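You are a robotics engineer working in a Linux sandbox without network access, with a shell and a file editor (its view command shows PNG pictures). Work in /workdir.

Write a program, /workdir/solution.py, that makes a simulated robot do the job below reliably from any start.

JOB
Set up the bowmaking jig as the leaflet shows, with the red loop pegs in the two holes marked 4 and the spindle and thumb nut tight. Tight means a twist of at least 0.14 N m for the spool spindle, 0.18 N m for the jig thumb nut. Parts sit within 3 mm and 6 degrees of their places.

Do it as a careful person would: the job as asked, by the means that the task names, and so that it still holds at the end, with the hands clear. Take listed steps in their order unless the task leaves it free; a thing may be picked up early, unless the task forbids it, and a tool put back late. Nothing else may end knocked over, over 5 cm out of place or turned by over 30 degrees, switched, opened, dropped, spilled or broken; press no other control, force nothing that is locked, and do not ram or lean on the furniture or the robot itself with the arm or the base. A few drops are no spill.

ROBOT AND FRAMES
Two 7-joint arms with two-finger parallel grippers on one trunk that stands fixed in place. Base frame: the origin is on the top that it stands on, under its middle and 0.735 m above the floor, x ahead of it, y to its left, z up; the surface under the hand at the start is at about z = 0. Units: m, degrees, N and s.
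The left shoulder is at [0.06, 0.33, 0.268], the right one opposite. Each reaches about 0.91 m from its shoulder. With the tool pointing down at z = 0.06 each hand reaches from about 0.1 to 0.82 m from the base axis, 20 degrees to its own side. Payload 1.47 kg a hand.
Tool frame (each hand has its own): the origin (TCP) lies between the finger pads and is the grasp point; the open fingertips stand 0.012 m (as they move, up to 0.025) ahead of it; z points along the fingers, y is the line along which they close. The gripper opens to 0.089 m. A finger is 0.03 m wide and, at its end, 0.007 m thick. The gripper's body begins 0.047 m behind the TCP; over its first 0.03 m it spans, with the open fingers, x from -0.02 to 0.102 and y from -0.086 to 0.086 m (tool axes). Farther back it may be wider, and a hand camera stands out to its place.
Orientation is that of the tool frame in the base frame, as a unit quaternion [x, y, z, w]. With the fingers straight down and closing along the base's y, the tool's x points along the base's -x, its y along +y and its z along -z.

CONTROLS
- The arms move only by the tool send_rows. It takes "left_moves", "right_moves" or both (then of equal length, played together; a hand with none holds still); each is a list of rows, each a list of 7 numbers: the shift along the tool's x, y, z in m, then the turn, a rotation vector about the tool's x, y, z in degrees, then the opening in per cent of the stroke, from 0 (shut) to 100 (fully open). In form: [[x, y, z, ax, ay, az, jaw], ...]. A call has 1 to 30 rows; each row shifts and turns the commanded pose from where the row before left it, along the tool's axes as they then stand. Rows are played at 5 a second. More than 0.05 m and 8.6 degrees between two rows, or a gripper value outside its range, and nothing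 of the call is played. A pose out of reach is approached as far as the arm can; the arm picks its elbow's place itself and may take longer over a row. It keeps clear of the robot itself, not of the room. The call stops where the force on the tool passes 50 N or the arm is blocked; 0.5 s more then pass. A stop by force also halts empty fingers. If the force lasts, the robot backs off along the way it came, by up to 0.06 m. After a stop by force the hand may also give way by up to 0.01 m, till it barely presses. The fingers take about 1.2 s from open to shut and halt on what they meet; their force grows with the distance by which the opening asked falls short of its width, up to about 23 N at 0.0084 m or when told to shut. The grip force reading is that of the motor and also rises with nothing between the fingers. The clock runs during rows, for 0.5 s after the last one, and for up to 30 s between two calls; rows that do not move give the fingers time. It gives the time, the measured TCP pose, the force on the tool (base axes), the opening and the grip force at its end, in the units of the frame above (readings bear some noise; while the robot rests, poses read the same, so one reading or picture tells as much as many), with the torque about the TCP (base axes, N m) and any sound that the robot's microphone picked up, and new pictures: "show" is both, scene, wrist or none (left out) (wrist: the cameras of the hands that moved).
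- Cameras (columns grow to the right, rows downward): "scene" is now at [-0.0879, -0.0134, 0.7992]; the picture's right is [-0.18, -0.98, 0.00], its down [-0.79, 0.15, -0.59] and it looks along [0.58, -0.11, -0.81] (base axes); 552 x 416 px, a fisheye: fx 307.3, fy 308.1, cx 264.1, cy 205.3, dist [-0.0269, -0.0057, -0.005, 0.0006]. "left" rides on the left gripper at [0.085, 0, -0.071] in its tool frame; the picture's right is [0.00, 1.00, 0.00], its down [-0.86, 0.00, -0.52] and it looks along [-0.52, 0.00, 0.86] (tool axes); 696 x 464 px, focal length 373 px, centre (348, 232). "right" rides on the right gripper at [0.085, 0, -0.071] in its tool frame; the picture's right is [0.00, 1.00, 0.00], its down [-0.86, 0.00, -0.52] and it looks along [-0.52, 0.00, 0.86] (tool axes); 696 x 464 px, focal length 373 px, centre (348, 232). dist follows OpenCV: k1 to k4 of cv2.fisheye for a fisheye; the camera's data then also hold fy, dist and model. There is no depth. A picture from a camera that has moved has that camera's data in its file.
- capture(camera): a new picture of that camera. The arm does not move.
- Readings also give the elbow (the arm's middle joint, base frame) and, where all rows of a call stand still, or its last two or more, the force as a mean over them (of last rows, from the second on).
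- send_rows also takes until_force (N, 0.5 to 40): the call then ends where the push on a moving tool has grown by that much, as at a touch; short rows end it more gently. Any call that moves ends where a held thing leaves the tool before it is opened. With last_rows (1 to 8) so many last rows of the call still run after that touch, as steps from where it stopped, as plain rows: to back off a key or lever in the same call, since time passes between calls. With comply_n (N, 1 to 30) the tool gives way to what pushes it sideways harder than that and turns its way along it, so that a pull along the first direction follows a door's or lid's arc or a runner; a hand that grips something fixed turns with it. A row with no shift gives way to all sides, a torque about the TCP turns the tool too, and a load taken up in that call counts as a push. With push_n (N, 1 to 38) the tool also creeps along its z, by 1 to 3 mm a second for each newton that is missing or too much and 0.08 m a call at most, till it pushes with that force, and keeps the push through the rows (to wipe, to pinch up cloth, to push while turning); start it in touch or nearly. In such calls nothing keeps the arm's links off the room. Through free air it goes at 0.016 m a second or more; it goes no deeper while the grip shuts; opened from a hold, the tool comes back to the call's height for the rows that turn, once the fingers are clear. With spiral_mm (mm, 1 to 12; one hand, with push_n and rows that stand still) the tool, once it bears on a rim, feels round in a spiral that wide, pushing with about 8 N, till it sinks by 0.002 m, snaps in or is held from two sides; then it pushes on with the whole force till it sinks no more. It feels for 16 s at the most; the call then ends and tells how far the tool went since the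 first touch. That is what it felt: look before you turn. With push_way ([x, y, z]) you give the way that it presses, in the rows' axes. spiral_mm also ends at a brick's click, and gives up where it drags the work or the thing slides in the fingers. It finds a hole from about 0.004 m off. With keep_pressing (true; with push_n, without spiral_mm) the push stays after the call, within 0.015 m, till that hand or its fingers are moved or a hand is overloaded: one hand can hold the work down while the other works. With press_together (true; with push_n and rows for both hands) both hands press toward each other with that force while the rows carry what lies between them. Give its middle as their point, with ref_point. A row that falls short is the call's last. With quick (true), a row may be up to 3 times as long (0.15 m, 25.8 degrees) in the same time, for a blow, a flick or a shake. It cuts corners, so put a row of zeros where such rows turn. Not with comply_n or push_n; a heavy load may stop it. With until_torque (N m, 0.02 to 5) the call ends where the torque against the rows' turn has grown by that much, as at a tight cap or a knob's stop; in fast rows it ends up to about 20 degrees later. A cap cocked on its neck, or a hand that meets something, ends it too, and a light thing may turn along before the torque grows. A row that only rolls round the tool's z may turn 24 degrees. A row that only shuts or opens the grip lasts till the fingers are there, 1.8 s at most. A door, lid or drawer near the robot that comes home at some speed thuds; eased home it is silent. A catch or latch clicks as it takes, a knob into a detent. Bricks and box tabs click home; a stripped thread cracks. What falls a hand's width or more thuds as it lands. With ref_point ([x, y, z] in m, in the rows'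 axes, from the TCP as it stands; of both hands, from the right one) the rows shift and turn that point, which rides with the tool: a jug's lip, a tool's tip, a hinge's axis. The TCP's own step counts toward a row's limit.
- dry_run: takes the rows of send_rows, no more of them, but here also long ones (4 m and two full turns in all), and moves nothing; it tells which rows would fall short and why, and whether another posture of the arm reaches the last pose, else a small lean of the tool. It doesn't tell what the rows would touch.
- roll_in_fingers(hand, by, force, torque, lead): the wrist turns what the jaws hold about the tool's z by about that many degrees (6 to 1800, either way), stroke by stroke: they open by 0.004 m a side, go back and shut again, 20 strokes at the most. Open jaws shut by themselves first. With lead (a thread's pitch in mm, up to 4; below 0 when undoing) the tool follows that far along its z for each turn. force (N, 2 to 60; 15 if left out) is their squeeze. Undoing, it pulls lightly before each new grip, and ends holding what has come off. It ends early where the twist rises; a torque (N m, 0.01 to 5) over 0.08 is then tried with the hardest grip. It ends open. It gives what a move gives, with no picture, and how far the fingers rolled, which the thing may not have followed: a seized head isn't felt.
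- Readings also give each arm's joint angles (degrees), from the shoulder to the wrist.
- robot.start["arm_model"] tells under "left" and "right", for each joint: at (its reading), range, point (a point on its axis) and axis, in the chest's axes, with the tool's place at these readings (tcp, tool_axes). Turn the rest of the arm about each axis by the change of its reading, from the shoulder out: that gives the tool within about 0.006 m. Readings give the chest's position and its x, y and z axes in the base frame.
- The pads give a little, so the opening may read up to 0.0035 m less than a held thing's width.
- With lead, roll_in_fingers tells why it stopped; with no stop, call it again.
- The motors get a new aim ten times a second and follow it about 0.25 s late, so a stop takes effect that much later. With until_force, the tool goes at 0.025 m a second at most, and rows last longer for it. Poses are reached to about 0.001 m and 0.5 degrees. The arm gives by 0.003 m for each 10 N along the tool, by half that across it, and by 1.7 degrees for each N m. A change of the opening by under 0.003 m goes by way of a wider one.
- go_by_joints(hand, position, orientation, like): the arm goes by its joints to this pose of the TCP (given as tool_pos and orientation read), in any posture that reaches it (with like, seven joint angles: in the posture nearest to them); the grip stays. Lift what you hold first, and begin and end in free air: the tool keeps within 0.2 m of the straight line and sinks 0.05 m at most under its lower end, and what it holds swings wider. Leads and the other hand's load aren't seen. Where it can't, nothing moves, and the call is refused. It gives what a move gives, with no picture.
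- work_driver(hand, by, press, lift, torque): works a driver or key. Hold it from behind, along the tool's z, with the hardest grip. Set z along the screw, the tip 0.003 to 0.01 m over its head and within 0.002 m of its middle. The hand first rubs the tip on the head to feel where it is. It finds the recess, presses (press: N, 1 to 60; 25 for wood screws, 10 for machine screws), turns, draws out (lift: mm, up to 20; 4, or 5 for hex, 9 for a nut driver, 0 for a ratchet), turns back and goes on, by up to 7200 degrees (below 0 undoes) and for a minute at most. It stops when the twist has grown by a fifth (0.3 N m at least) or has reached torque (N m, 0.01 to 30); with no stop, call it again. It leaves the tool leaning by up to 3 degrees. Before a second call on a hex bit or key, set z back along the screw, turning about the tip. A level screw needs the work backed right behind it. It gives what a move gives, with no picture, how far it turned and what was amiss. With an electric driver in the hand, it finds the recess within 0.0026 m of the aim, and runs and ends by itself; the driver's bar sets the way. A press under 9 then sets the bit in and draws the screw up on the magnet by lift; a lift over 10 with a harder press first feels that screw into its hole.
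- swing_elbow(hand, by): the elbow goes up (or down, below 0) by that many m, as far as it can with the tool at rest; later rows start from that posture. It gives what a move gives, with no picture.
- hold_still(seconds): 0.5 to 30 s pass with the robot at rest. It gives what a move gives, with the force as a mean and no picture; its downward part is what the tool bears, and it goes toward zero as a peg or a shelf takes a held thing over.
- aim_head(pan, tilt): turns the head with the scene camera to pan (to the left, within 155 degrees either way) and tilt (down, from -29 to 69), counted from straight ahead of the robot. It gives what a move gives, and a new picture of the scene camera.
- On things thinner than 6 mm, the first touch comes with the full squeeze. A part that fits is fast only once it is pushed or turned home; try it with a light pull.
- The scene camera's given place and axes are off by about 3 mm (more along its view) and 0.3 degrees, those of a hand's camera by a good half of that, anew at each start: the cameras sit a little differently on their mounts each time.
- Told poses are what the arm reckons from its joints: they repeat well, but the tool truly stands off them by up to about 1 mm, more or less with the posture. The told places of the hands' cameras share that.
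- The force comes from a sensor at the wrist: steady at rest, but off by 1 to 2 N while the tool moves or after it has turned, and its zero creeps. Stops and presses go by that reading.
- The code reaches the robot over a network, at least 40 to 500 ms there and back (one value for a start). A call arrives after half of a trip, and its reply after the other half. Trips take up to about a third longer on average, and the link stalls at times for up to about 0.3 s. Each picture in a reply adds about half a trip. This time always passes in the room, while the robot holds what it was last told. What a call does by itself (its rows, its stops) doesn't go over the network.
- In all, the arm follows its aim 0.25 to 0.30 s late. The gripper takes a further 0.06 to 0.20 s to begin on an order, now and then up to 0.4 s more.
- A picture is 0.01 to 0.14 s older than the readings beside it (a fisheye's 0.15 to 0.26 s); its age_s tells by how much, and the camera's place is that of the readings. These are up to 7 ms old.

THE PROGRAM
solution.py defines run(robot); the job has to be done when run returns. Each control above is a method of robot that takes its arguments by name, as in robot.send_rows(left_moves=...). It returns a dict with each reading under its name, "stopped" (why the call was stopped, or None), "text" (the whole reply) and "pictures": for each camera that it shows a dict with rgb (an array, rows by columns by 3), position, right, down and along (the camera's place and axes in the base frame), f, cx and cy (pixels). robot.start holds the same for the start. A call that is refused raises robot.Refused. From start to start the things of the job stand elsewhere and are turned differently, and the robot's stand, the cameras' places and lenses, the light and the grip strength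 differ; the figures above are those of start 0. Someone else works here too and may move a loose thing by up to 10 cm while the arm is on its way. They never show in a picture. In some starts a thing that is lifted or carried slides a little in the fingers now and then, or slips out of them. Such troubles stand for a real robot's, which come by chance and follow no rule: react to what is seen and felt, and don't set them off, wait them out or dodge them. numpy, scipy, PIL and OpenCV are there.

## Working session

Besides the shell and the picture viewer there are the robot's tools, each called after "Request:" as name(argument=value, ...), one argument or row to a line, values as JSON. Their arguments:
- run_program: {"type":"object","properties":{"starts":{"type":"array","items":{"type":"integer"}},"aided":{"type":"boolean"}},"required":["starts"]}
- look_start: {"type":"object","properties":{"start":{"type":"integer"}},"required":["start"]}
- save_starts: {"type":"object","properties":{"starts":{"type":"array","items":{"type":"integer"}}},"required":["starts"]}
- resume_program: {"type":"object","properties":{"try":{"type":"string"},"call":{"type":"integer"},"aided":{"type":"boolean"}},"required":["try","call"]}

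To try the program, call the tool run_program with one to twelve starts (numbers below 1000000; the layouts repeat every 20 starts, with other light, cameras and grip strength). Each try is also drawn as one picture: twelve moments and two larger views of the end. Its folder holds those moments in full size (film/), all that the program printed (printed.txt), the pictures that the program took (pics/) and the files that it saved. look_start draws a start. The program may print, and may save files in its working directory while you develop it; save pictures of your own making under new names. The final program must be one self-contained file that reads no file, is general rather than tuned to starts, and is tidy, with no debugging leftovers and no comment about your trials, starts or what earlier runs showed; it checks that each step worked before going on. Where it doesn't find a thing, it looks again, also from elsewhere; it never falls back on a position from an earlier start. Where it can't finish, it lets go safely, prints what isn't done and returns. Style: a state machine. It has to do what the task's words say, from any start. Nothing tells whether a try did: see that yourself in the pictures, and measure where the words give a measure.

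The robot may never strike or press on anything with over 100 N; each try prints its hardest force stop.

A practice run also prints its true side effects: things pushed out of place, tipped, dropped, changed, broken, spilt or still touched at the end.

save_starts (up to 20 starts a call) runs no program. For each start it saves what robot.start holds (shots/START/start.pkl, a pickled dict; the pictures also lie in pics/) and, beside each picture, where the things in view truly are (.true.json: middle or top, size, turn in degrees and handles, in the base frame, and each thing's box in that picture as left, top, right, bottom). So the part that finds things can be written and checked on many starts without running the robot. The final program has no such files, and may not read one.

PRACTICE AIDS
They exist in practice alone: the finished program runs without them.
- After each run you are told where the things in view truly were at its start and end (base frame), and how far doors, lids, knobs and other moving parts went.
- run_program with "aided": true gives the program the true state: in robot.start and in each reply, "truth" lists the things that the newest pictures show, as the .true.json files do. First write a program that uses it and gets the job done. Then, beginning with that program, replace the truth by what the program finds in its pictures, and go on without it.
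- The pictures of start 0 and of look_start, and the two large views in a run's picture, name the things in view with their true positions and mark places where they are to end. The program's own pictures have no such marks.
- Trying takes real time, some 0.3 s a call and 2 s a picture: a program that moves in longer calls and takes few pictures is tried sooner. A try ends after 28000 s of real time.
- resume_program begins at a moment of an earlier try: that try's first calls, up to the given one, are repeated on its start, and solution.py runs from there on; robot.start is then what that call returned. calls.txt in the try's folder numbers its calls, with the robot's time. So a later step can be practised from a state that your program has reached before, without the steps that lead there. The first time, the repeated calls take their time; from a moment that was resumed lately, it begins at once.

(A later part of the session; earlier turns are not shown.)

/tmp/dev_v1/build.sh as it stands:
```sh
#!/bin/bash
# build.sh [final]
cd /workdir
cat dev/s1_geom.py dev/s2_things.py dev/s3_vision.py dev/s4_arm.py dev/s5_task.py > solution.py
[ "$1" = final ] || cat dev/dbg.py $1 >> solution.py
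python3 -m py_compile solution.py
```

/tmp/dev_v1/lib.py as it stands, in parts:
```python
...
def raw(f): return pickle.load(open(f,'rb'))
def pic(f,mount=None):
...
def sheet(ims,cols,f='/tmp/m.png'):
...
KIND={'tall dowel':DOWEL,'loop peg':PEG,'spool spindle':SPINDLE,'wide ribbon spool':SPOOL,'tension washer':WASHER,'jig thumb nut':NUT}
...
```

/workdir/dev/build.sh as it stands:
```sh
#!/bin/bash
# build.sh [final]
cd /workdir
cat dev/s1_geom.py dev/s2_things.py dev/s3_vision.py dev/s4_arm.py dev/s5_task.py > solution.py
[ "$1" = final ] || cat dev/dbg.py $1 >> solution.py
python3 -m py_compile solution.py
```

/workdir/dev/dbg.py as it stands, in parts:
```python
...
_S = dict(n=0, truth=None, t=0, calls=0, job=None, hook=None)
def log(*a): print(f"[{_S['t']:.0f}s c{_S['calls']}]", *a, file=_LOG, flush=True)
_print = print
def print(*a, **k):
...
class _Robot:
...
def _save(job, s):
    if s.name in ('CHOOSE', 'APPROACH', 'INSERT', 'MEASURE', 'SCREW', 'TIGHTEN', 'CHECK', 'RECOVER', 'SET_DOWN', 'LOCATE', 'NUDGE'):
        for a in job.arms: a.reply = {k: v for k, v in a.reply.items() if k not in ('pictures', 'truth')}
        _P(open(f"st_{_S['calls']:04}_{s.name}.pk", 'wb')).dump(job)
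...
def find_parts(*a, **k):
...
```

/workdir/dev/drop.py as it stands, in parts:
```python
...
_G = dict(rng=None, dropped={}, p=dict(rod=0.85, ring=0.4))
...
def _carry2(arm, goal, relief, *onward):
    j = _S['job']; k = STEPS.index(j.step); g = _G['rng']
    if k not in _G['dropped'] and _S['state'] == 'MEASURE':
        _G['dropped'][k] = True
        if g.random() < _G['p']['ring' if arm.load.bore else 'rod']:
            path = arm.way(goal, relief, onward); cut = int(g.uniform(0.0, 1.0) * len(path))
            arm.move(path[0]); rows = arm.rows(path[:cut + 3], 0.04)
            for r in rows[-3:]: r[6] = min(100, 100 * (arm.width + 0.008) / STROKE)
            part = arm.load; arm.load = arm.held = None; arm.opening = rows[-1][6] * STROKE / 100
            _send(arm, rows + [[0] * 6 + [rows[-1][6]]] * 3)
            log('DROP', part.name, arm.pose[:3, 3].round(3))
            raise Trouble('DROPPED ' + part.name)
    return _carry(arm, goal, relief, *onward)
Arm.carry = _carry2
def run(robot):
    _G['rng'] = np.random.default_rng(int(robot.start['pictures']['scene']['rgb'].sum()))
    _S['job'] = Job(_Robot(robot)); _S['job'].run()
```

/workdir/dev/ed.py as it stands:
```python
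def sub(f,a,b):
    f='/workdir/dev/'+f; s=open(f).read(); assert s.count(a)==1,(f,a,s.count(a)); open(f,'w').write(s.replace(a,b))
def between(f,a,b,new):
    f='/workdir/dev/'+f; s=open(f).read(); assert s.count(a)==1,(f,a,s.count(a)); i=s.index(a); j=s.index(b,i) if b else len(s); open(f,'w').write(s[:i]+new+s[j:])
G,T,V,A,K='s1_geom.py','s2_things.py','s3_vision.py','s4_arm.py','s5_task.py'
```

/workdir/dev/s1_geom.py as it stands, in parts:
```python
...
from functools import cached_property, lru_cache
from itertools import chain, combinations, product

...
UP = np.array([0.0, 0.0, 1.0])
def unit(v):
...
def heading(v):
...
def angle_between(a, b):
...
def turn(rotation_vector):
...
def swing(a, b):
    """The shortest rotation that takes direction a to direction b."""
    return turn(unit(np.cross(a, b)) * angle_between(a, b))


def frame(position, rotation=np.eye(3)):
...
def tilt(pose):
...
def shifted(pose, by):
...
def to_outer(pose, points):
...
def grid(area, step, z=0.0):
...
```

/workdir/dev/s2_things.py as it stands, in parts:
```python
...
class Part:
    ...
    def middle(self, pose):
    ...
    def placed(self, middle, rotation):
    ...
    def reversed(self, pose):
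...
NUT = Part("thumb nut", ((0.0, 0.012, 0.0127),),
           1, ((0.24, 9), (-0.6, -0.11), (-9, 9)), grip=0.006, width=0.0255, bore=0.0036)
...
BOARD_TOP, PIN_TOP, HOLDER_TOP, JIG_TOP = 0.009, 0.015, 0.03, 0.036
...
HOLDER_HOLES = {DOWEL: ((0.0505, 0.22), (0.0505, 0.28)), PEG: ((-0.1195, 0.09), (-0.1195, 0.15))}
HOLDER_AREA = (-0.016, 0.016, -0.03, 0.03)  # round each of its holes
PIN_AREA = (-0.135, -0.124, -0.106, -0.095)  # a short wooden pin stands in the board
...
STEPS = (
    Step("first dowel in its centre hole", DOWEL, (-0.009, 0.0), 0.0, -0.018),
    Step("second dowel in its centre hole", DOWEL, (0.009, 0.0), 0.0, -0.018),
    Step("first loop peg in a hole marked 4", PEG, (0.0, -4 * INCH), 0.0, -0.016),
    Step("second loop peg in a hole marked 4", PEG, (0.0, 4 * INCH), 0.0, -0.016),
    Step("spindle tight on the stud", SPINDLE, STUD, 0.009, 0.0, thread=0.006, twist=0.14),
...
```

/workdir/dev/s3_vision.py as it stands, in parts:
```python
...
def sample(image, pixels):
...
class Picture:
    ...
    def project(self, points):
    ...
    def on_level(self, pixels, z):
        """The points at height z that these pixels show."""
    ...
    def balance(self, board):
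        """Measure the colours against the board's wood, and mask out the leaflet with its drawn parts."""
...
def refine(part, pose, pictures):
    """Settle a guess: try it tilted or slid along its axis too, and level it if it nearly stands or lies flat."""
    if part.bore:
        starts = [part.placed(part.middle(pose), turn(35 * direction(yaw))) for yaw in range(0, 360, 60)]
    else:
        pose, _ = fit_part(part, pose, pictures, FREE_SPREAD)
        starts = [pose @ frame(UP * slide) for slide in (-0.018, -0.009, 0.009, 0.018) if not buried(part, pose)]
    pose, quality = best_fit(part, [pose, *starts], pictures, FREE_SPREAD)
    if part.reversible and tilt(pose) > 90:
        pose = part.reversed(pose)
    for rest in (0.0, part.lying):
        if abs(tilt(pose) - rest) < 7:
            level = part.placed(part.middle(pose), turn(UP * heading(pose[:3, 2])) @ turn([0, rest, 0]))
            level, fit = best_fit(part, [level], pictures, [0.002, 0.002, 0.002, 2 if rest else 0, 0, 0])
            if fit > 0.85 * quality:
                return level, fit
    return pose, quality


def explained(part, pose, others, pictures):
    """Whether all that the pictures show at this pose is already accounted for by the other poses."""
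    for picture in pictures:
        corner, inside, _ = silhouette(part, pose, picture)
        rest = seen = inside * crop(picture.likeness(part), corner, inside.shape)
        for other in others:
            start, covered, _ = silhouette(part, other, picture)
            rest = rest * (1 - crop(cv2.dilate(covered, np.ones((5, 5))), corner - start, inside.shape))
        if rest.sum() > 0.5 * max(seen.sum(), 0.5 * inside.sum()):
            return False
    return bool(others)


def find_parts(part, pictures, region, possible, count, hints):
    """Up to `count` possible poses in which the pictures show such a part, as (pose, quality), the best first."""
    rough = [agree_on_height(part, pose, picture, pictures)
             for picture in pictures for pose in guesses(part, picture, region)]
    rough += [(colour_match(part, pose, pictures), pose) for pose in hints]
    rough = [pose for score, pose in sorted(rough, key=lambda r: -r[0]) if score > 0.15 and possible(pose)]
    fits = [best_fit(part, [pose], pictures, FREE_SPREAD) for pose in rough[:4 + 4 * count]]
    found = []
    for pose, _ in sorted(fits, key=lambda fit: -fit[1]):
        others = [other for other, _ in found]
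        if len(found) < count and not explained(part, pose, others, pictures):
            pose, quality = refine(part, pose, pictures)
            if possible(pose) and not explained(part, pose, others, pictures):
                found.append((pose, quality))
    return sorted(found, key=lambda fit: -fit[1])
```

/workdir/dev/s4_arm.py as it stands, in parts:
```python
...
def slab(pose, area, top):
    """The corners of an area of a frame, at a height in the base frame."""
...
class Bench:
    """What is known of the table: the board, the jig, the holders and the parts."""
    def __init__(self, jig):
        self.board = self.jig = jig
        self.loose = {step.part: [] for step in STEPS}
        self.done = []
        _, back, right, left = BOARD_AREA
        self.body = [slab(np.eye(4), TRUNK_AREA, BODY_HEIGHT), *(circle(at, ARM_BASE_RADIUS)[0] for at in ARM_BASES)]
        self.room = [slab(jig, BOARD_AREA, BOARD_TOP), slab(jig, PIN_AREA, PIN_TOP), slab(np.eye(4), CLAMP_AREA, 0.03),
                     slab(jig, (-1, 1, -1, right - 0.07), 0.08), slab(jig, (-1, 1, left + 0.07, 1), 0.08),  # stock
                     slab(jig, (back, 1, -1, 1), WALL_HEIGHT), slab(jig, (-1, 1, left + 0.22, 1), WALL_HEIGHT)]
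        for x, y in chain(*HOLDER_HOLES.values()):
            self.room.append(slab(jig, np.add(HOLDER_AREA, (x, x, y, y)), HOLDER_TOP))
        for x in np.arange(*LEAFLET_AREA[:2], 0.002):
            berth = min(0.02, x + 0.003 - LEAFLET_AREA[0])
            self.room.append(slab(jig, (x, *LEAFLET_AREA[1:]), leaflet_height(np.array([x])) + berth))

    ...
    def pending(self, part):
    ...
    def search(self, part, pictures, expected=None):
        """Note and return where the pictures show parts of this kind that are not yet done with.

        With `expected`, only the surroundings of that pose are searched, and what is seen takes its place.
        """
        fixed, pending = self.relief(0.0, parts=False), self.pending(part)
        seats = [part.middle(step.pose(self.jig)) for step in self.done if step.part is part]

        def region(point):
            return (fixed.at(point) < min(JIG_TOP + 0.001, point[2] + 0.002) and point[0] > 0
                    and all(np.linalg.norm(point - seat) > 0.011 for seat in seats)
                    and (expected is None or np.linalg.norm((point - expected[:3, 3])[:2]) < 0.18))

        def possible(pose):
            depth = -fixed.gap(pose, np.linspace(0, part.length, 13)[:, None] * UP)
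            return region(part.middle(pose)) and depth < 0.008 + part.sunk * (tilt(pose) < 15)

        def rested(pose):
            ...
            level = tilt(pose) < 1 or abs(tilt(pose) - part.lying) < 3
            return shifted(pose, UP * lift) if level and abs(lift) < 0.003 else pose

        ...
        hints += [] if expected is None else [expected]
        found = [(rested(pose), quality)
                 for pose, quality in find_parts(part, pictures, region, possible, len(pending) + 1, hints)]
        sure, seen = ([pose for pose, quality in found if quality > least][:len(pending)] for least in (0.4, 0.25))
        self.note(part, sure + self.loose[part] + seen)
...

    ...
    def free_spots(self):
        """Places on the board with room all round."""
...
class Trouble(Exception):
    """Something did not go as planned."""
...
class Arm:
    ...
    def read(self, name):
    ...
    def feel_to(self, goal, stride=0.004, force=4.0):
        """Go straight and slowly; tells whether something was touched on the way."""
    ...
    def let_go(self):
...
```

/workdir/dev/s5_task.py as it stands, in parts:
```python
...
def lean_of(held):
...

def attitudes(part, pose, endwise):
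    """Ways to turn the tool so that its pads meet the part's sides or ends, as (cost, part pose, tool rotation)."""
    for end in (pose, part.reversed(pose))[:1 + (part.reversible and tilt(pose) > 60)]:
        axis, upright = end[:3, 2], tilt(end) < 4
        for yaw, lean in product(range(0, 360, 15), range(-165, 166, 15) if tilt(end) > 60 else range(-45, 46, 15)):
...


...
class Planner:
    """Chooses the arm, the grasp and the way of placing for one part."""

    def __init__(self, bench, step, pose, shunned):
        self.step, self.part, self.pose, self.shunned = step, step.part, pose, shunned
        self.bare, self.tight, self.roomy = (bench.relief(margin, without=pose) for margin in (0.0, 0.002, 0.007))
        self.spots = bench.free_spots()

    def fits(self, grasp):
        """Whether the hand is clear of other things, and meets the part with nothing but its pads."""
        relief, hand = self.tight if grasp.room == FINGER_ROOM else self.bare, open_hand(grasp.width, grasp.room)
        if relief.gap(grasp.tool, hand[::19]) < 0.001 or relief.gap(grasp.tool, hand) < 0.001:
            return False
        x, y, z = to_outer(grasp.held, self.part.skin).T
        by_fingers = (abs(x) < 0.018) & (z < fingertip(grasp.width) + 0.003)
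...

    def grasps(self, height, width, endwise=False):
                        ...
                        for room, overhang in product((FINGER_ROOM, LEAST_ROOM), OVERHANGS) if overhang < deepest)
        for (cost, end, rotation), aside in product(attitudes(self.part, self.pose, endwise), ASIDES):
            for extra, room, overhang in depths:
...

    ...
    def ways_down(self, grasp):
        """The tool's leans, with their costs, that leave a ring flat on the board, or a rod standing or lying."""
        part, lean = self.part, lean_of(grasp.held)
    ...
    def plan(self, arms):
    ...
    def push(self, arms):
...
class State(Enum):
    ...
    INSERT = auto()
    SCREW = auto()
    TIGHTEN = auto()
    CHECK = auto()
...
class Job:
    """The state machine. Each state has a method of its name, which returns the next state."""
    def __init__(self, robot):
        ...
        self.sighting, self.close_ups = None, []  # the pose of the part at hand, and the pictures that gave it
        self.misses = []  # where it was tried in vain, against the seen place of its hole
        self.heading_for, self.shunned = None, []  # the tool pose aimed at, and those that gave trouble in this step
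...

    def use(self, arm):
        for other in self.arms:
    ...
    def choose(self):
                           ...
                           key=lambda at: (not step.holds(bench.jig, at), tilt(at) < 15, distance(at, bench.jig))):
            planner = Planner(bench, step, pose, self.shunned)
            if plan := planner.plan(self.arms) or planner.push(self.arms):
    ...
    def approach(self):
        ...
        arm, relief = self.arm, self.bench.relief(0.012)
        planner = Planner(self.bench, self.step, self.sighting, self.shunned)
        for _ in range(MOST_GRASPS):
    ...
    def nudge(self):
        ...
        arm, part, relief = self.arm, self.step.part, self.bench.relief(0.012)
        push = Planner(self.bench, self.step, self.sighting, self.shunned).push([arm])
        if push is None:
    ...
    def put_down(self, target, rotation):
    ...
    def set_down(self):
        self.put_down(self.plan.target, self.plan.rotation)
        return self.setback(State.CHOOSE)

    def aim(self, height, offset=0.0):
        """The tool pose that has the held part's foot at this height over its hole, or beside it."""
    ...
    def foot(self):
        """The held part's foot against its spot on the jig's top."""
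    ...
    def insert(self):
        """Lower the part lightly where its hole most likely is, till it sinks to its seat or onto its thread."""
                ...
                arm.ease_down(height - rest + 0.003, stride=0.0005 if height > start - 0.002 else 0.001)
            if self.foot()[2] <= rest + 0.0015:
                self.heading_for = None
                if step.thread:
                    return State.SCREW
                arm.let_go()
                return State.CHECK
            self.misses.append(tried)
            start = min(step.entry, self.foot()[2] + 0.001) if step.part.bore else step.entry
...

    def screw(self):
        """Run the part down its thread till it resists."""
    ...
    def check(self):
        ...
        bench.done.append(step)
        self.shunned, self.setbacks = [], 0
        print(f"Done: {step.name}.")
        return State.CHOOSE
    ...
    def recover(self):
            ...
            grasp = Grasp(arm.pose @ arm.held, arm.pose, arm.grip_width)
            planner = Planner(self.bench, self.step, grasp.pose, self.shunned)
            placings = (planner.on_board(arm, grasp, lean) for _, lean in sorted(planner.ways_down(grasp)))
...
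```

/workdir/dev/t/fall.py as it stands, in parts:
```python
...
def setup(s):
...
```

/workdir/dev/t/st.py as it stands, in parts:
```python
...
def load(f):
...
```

View /tmp/m.png

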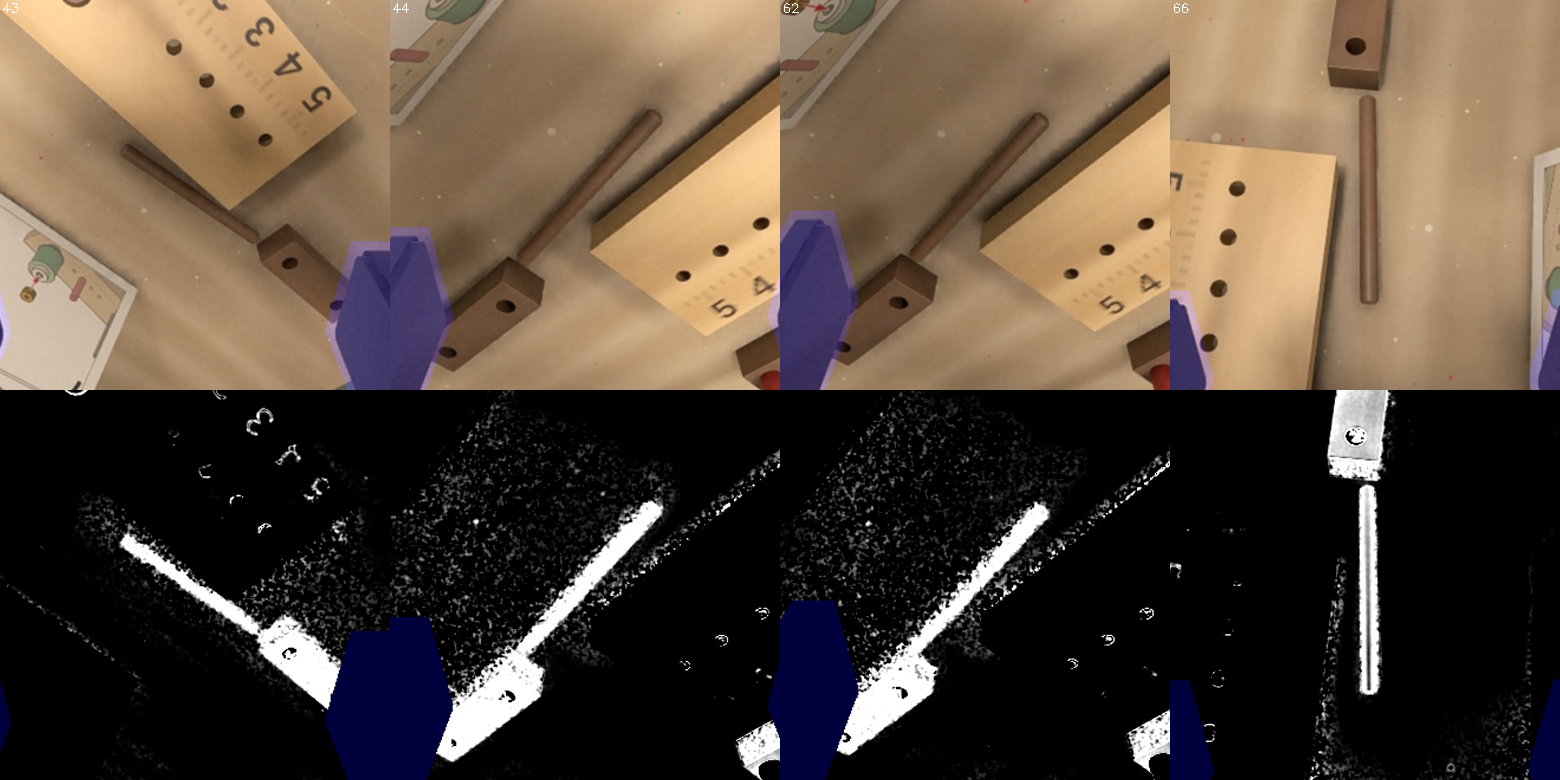

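```bash
cd /workdir/dev; export OMP_NUM_THREADS=1 OPENBLAS_NUM_THREADS=1; cat > /tmp/v.py <<'E'
import sys; sys.path.insert(0,'/workdir/dev')
from lib import *
ims=[]
for n,c in ((66,(.0505,.25)),(44,(.0505,.25)),(36,(.0505,.25)),(37,(-.1195,.12)),(38,(-.1195,.12))):
    f=f'/workdir/runs/027_start118/p{n:03}.pkl'; d=raw(f); p=pic(f,d['mount'])
    g=to_outer(d['board'],grid((c[0]-.035,c[0]+.035,c[1]-.075,c[1]+.075),0.00025,HOLDER_TOP-JIG_TOP))
    im=np.uint8(np.clip(255*(sample(p.rgb,p.project(g))/255)**.7,0,255)).transpose(1,0,2).copy()
    for v in (-.06,-.05,.05,.06): cv2.line(im,(0,int((v+.075)/.00025)),(60,int((v+.075)/.00025)),(0,255,255),1)
    for v in (-.016,.016): cv2.line(im,(int((v+.035)/.00025),0),(int((v+.035)/.00025),70),(0,255,255),1)
    ims.append(im)
sheet(ims,5)
E
python3 /tmp/v.py
```

```text
(no output)
```

View /tmp/m.png

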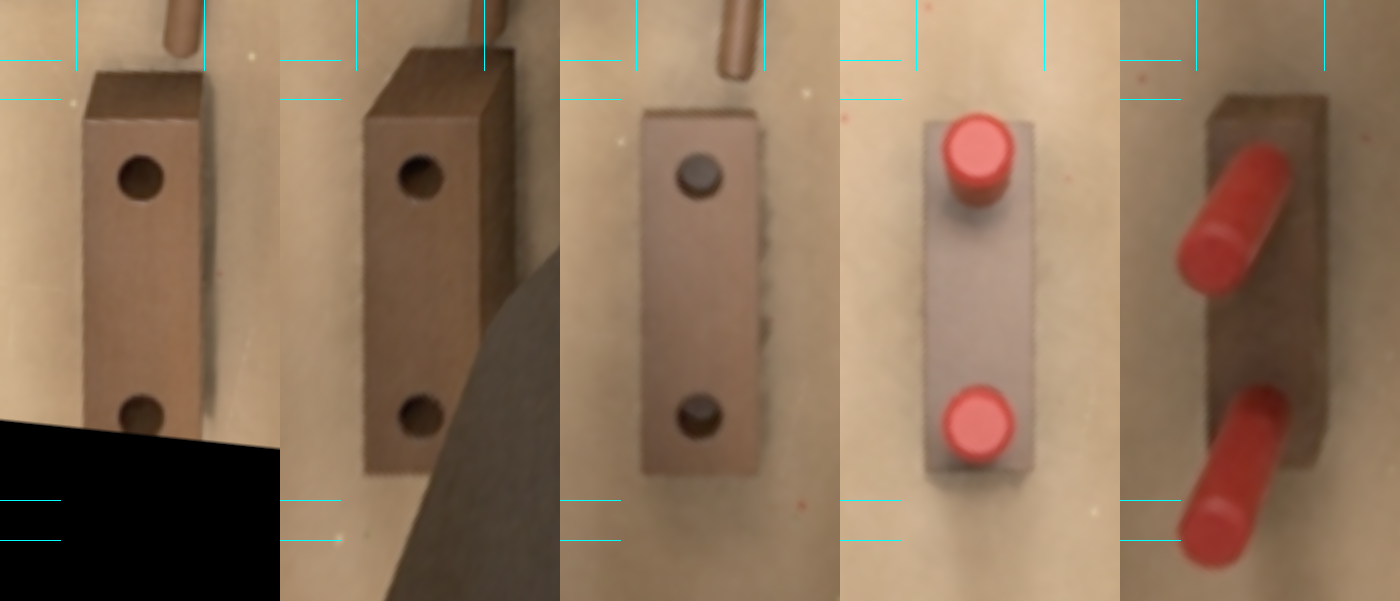

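```bash
cd /workdir/dev; export OMP_NUM_THREADS=1 OPENBLAS_NUM_THREADS=1; python3 - <<'E'
from ed import *
sub(T,"HOLDER_AREA = (-0.016, 0.016, -0.03, 0.03)  # round each of its holes","HOLDER_RIM = 0.0155  # how far a holder reaches past the middles of its holes")
sub(A,'''        for x, y in chain(*HOLDER_HOLES.values()):
            self.room.append(slab(jig, np.add(HOLDER_AREA, (x, x, y, y)), HOLDER_TOP))
''','''        for (x, near), (_, far) in HOLDER_HOLES.values():
            self.room.append(slab(jig, HOLDER_RIM * np.array([-1, 1, -1, 1]) + (x, x, near, far), HOLDER_TOP))
''')
sub(G,"from itertools import chain, combinations, product","from itertools import combinations, product")
sub(A,"np.linspace(0, part.length, 13)[:, None] * UP)","np.linspace(0.004, part.length - 0.004, 13)[:, None] * UP)")
sub(A,'''        seats = [part.middle(step.pose(self.jig)) for step in self.done if step.part is part]
''','''        seated = [step.pose(self.jig) for step in self.done if step.part is part]
''')
sub(A,"all(np.linalg.norm(point - seat) > 0.011 for seat in seats)","all(np.linalg.norm(point - part.middle(seat)) > 0.011 for seat in seated)")
sub(A,'''        found = [(rested(pose), quality)
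                 for pose, quality in find_parts(part, pictures, region, possible, len(pending) + 1, hints)]
''','''        found = [(rested(pose), quality)
                 for pose, quality in find_parts(part, pictures, region, possible, len(pending) + 1, hints, seated)]
''')
sub(V,'''def find_parts(part, pictures, region, possible, count, hints):
    """Up to `count` possible poses in which the pictures show such a part, as (pose, quality), the best first."""''','''def find_parts(part, pictures, region, possible, count, hints, known):
    """Up to `count` such parts that the pictures show besides the `known` ones, as (pose, quality), the best first."""''')
sub(V,'''    rough = [pose for score, pose in sorted(rough, key=lambda r: -r[0]) if score > 0.15 and possible(pose)]
''','''    rough = [pose for score, pose in sorted(rough, key=lambda r: -r[0])
             if score > 0.15 and possible(pose) and not explained(part, pose, known, pictures)]
''')
sub(V,"        others = [other for other, _ in found]\n","        others = known + [other for other, _ in found]\n")
sub(V,'''    """Whether all that the pictures show at this pose is already accounted for by the other poses."""
    for picture in pictures:
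''','''    """Whether all that the pictures show at this pose is already accounted for by the other poses."""
    for picture in pictures if others else ():
''')
# nut turn-over
sub(G,"return turn(unit(np.cross(a, b)) * angle_between(a, b))","return turn(unit(np.cross(a, b) + [0.0, 1e-9, 0.0]) * angle_between(a, b))")
sub(K,'''def attitudes(part, pose, endwise):
    """Ways to turn the tool so that its pads meet the part's sides or ends, as (cost, part pose, tool rotation)."""
    for end in (pose, part.reversed(pose))[:1 + (part.reversible and tilt(pose) > 60)]:
''','''def attitudes(ends, endwise):
    """Ways to turn the tool so that its pads meet a part's sides or ends, as (cost, part pose, tool rotation)."""
    for end in ends:
''')
sub(K,'''    """Chooses the arm, the grasp and the way of placing for one part."""

    def __init__(self, bench, step, pose, shunned):
        self.step, self.part, self.pose, self.shunned = step, step.part, pose, shunned
''','''    """Chooses the arm, the grasp and the way of placing for one part.

    `top` is where the part's upper face points, if that matters and cannot be seen.
    """

    def __init__(self, bench, step, pose, shunned, top=None):
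        self.step, self.part, self.pose, self.shunned = step, step.part, pose, shunned
        ends = [pose, self.part.reversed(pose)]
        if top is None:
            self.ends = ends[:1 + (self.part.reversible and tilt(pose) > 60)]
        else:
            self.ends = [max(ends, key=lambda end: end[:3, 2] @ top)]
''')
sub(K,"attitudes(self.part, self.pose, endwise)","attitudes(self.ends, endwise)")
sub(K,'''that leave a ring flat on the board, or a rod standing or lying."""''','''that leave a ring flat or on its rim, or a rod standing or lying."""''')
sub(K,'''        if part.bore:
            return [(60 + 50''','''        if part.bore and abs(lean) > 110:
            return [(170 + left, lean - np.copysign(left, lean)) for left in (90, 105)]
        if part.bore:
            return [(60 + 50''')
sub(K,'''        self.misses = []  # where''','''        self.top = None  # where its upper face points, once it has turned out to be upside down
        self.misses = []  # where''')
sub(K,'''    def use(self, arm):''','''    def planner(self, pose):
        return Planner(self.bench, self.step, pose, self.shunned, self.top)

    def use(self, arm):''')
sub(K,"planner = Planner(bench, step, pose, self.shunned)","planner = self.planner(pose)")
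sub(K,"planner = Planner(self.bench, self.step, self.sighting, self.shunned)","planner = self.planner(self.sighting)")
sub(K,"push = Planner(self.bench, self.step, self.sighting, self.shunned).push([arm])","push = self.planner(self.sighting).push([arm])")
sub(K,"planner = Planner(self.bench, self.step, grasp.pose, self.shunned)","planner = self.planner(grasp.pose)")
sub(K,'''        self.put_down(self.plan.target, self.plan.rotation)
''','''        self.put_down(self.plan.target, self.plan.rotation)
        if self.top is not None:
            self.top = self.plan.target[:3, 2]
''')
sub(K,"        self.shunned, self.setbacks = [], 0\n","        self.top, self.shunned, self.setbacks = None, [], 0\n")
sub(K,'''            if self.foot()[2] <= rest + 0.0015:
                self.heading_for = None
                if step.thread:
                    return State.SCREW
                arm.let_go()
                return State.CHECK
''','''            if self.foot()[2] <= rest + 0.0015:
                self.heading_for = None
                return State.ENGAGE if step.thread else State.RELEASE
''') if False else None
sub(K,'''                if step.thread:
                    return State.SCREW
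                arm.let_go()
''','''                if step.thread:
                    return State.ENGAGE
                arm.let_go()
''')
sub(K,"    SCREW = auto()\n","    ENGAGE = auto()\n    SCREW = auto()\n")
sub(K,'''    def screw(self):''','''    def engage(self):
        """Feel that the thread bears the part. A nut that sinks past its start has to be turned over."""
        arm, step = self.arm, self.step
        below = step.seat + step.thread - 0.0035
        if step.part.bore and self.foot()[2] < below + 0.003:
            if not arm.feel_to(shifted(arm.pose, UP * (below - 0.001 - self.foot()[2])), stride=0.001, force=3):
                self.top = -UP
                raise Trouble(f"the {step.part.name} does not catch on the thread this way up")
        return State.SCREW

    def screw(self):''')
E
sed -i "s/'LOCATE', 'NUDGE'):/'LOCATE', 'NUDGE', 'ENGAGE'):/" dbg.py
python3 t/foot.py 027_start118 DOWEL 1 43-44 61-62 64-65 67-68 35-42 45-52 & python3 - <<'E'
import sys; sys.path.insert(0,'/workdir/dev/t')
from fall import *
for s in (1,4,6,8):
    arms,b=setup(s); st=STEPS[7]; P=NUT
    for d in STEPS[:7]: b.loose[d.part]=[]; b.done.append(d)
    pose=frame([*b.free_spots()[200*s%len(b.free_spots())][:2],BOARD_TOP]); top=-UP; out=f'{s} {pose[:2,3].round(2)}'
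    for i in range(5):
        b.loose[P]=[pose]; t0=time.time(); p=Planner(b,st,pose,[],top).plan(arms)
        if p is None: out+=' NONE'; break
        out+=f" | {p.arm.side[0]} tool {180-tilt(p.grasp.tool):.0f} lean {lean_of(p.grasp.held):.0f} g{(to_outer(p.grasp.held,UP*P.grip)*1000).round()} > tool {180-tilt(frame(UP,p.rotation)):.0f} t{tilt(p.target):.0f} {time.time()-t0:.0f}s"
        if p.to_seat: break
        top=p.target[:3,2]; m=P.middle(p.target)
        pose=P.placed(np.array([*m[:2],BOARD_TOP+.0127]),turn(UP*heading(top))@turn([0,90,0])) if tilt(p.target)>65 else frame([*m[:2],BOARD_TOP])
    print(out,flush=True)
E
wait
```

```text
1 [ 0.6  -0.38] | r tool 60 lean -120 g[-11.   0.  22.] > tool 15 t105 2s | r tool 30 lean -60 g[-0.  0. 21.] > tool 15 t45 0s | r tool 0 lean 0 g[ 0.  0. 21.] > tool 0 t0 1s
43-44 [0.61, 0.22] [([0.497, 0.217, 0.014], 90, -84)] true {(0.421, 0.08, 0.078), (0.496, 0.217, 0.014)} 5s
4 [0.26 0.32] | r tool 60 lean -120 g[-11.  -0.  22.] > tool 15 t105 5s | r tool 30 lean -60 g[-0. -0. 21.] > tool 15 t45 1s | r tool 0 lean 0 g[ 0.  0. 21.] > tool 0 t0 1s
61-62 [0.61, 0.21] [([0.498, 0.217, 0.014], 90, -84)] true {(0.421, 0.08, 0.078), (0.496, 0.217, 0.014)} 5s
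6 [ 0.64 -0.31] | r tool 60 lean -120 g[-11.   0.  22.] > tool 15 t105 2s | r tool 30 lean -60 g[-0.  0. 21.] > tool 15 t45 1s | r tool 0 lean 0 g[ 0.  0. 21.] > tool 0 t0 1s
64-65 [0.59, 0.2] [([0.498, 0.217, 0.014], 90, -84)] true {(0.421, 0.08, 0.078), (0.496, 0.217, 0.014)} 5s
8 [ 0.41 -0.34] | l tool 60 lean -120 g[-11.  -0.  22.] > tool 15 t105 5s | r tool 30 lean 60 g[ 0. -0. 21.] > tool 15 t45 1s | r tool 0 lean 0 g[ 0.  0. 21.] > tool 0 t0 1s
67-68 [0.6, 0.21] [([0.498, 0.217, 0.014], 90, -84)] true {(0.421, 0.08, 0.078), (0.496, 0.217, 0.014)} 5s
35-42 [0.66] [([0.497, 0.217, 0.014], 90, -84)] true {(0.421, 0.08, 0.078), (0.496, 0.217, 0.014)} 15s
45-52 [0.66] [([0.498, 0.217, 0.014], 90, -84)] true {(0.421, 0.08, 0.078), (0.496, 0.217, 0.014)} 18s
```

```bash
cd /workdir/dev; export OMP_NUM_THREADS=1 OPENBLAS_NUM_THREADS=1; python3 - <<'E'
from ed import *
between(K,'    def engage(self):','    def screw(self):','''    def engage(self):
        """Make sure that the thread bears the part. A nut that sinks past its start has to be turned over."""
        arm, step = self.arm, self.step
        sunk = step.part.bore and self.foot()[2] < step.seat + step.thread - 0.0005
        if sunk and not arm.feel_to(shifted(arm.pose, -0.0025 * UP), stride=0.001, force=3):
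            self.top = -UP
            raise Trouble(f"the {step.part.name} does not catch on the thread this way up")
        return State.SCREW

''')
E
cat > t/ghost.py <<'E'
import sys; sys.path.insert(0,'/workdir/dev')
import lib; from lib import *
from multiprocessing import Pool
import re
fp=lib.find_parts; last={}
def f(*a):
    r=fp(*a); last['r']=r; return r
lib.find_parts=f
def jobs():
    for r in sorted(glob.glob('/workdir/runs/02[07]_start*')):
        L=[l for l in open(r+'/log.txt') if 'travelled' not in l and 'objection' not in l and 'noway' not in l]
        seen=0
        for i,l in enumerate(L):
            if re.search(r'\] LOCATE (dowel|loop|spindle)',l) and 'look' in L[i+1] and 'look' in L[i+2] and seen<9:
                seen+=1; yield r,[int(re.search(r'look p(\d+)',x)[1]) for x in L[i+1:i+3]]
def one(a):
    r,ns=a; P=[pic(f'{r}/p{n:03}.pkl',raw(f'{r}/p{n:03}.pkl')['mount']) for n in ns]; d=P[0].d; part=STEPS[d['step']].part
    b=Bench(d['board']); b.done=list(STEPS[:d['step']])
    for p in P: p.balance(b.board)
    c=P[1].on_level(P[1].centre,0.03); b.search(part,P,frame(c))
    T=[np.array(t['centre']) for p in P for t in p.d['truth'] if KIND.get(t['name']) is part]
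    res=[(round(q,2),round(min(np.linalg.norm(part.middle(x)-t) for t in T)*1000),round(tilt(x))) for x,q in last['r']]
    n=len(b.pending(part)); bad=not res or res[0][0]<.25 or any(q>.25 and e>6 for q,e,t in res[:n])
    return f'{r[-12:]} {ns} {part.name} {res}',bad
if __name__=='__main__':
    J=list(jobs())[int(sys.argv[1])::int(sys.argv[2])]; k=0
    for s,bad in Pool(2).imap(one,J):
        k+=1
        if bad: print(s,flush=True)
    print('of',k)
E
timeout 575 python3 t/ghost.py 0 1
```

```text
027_start118 [26, 27] dowel [(np.float32(0.64), 8, 0), (np.float32(0.6), 1, 90), (np.float32(0.19), 154, 64)]
027_start125 [26, 27] dowel [(np.float32(0.7), 0, 90), (np.float32(0.29), 122, 75), (np.float32(0.1), 123, 68)]
027_start125 [46, 47] dowel [(np.float32(0.46), 7, 77), (np.float32(0.26), 82, 90)]
027_start128 [26, 27] dowel [(np.float32(0.66), 1, 90), (np.float32(0.26), 121, 0)]
of 137
```

```bash
cd /workdir/dev; python3 - <<'E'
s=open('drop.py').read()
s=s.replace("if g.random() < _G['p']['ring' if arm.load.bore else 'rod']:","if k in _G['steps']:")
s=s[:s.index('def run(robot):')]+'''def run(robot):
    g = _G['rng'] = np.random.default_rng(int(robot.start['pictures']['scene']['rgb'].sum()))
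    flip = [g.random() < 0.5]
    _G['steps'] = set(g.choice([0, 1, 2, 3, 4, 4], 1 if flip[0] else 3, replace=False).tolist())
    def hook(j, s):
        if _S['t'] > 2600: _print('TIME CAP'); raise SystemExit
        if s is State.CHOOSE and j.step is STEPS[7] and flip[0]: flip[0] = False; j.top = -UP; _print('FLIP')
    _S['hook'] = hook
    _S['job'] = Job(_Robot(robot))
    try: _S['job'].run()
    except SystemExit: pass
'''
open('drop2.py','w').write(s)
E
./build.sh dev/drop2.py; awk 'length>120 {print FILENAME": "FNR": "length}' s*.py
```

```text
(no output)
```

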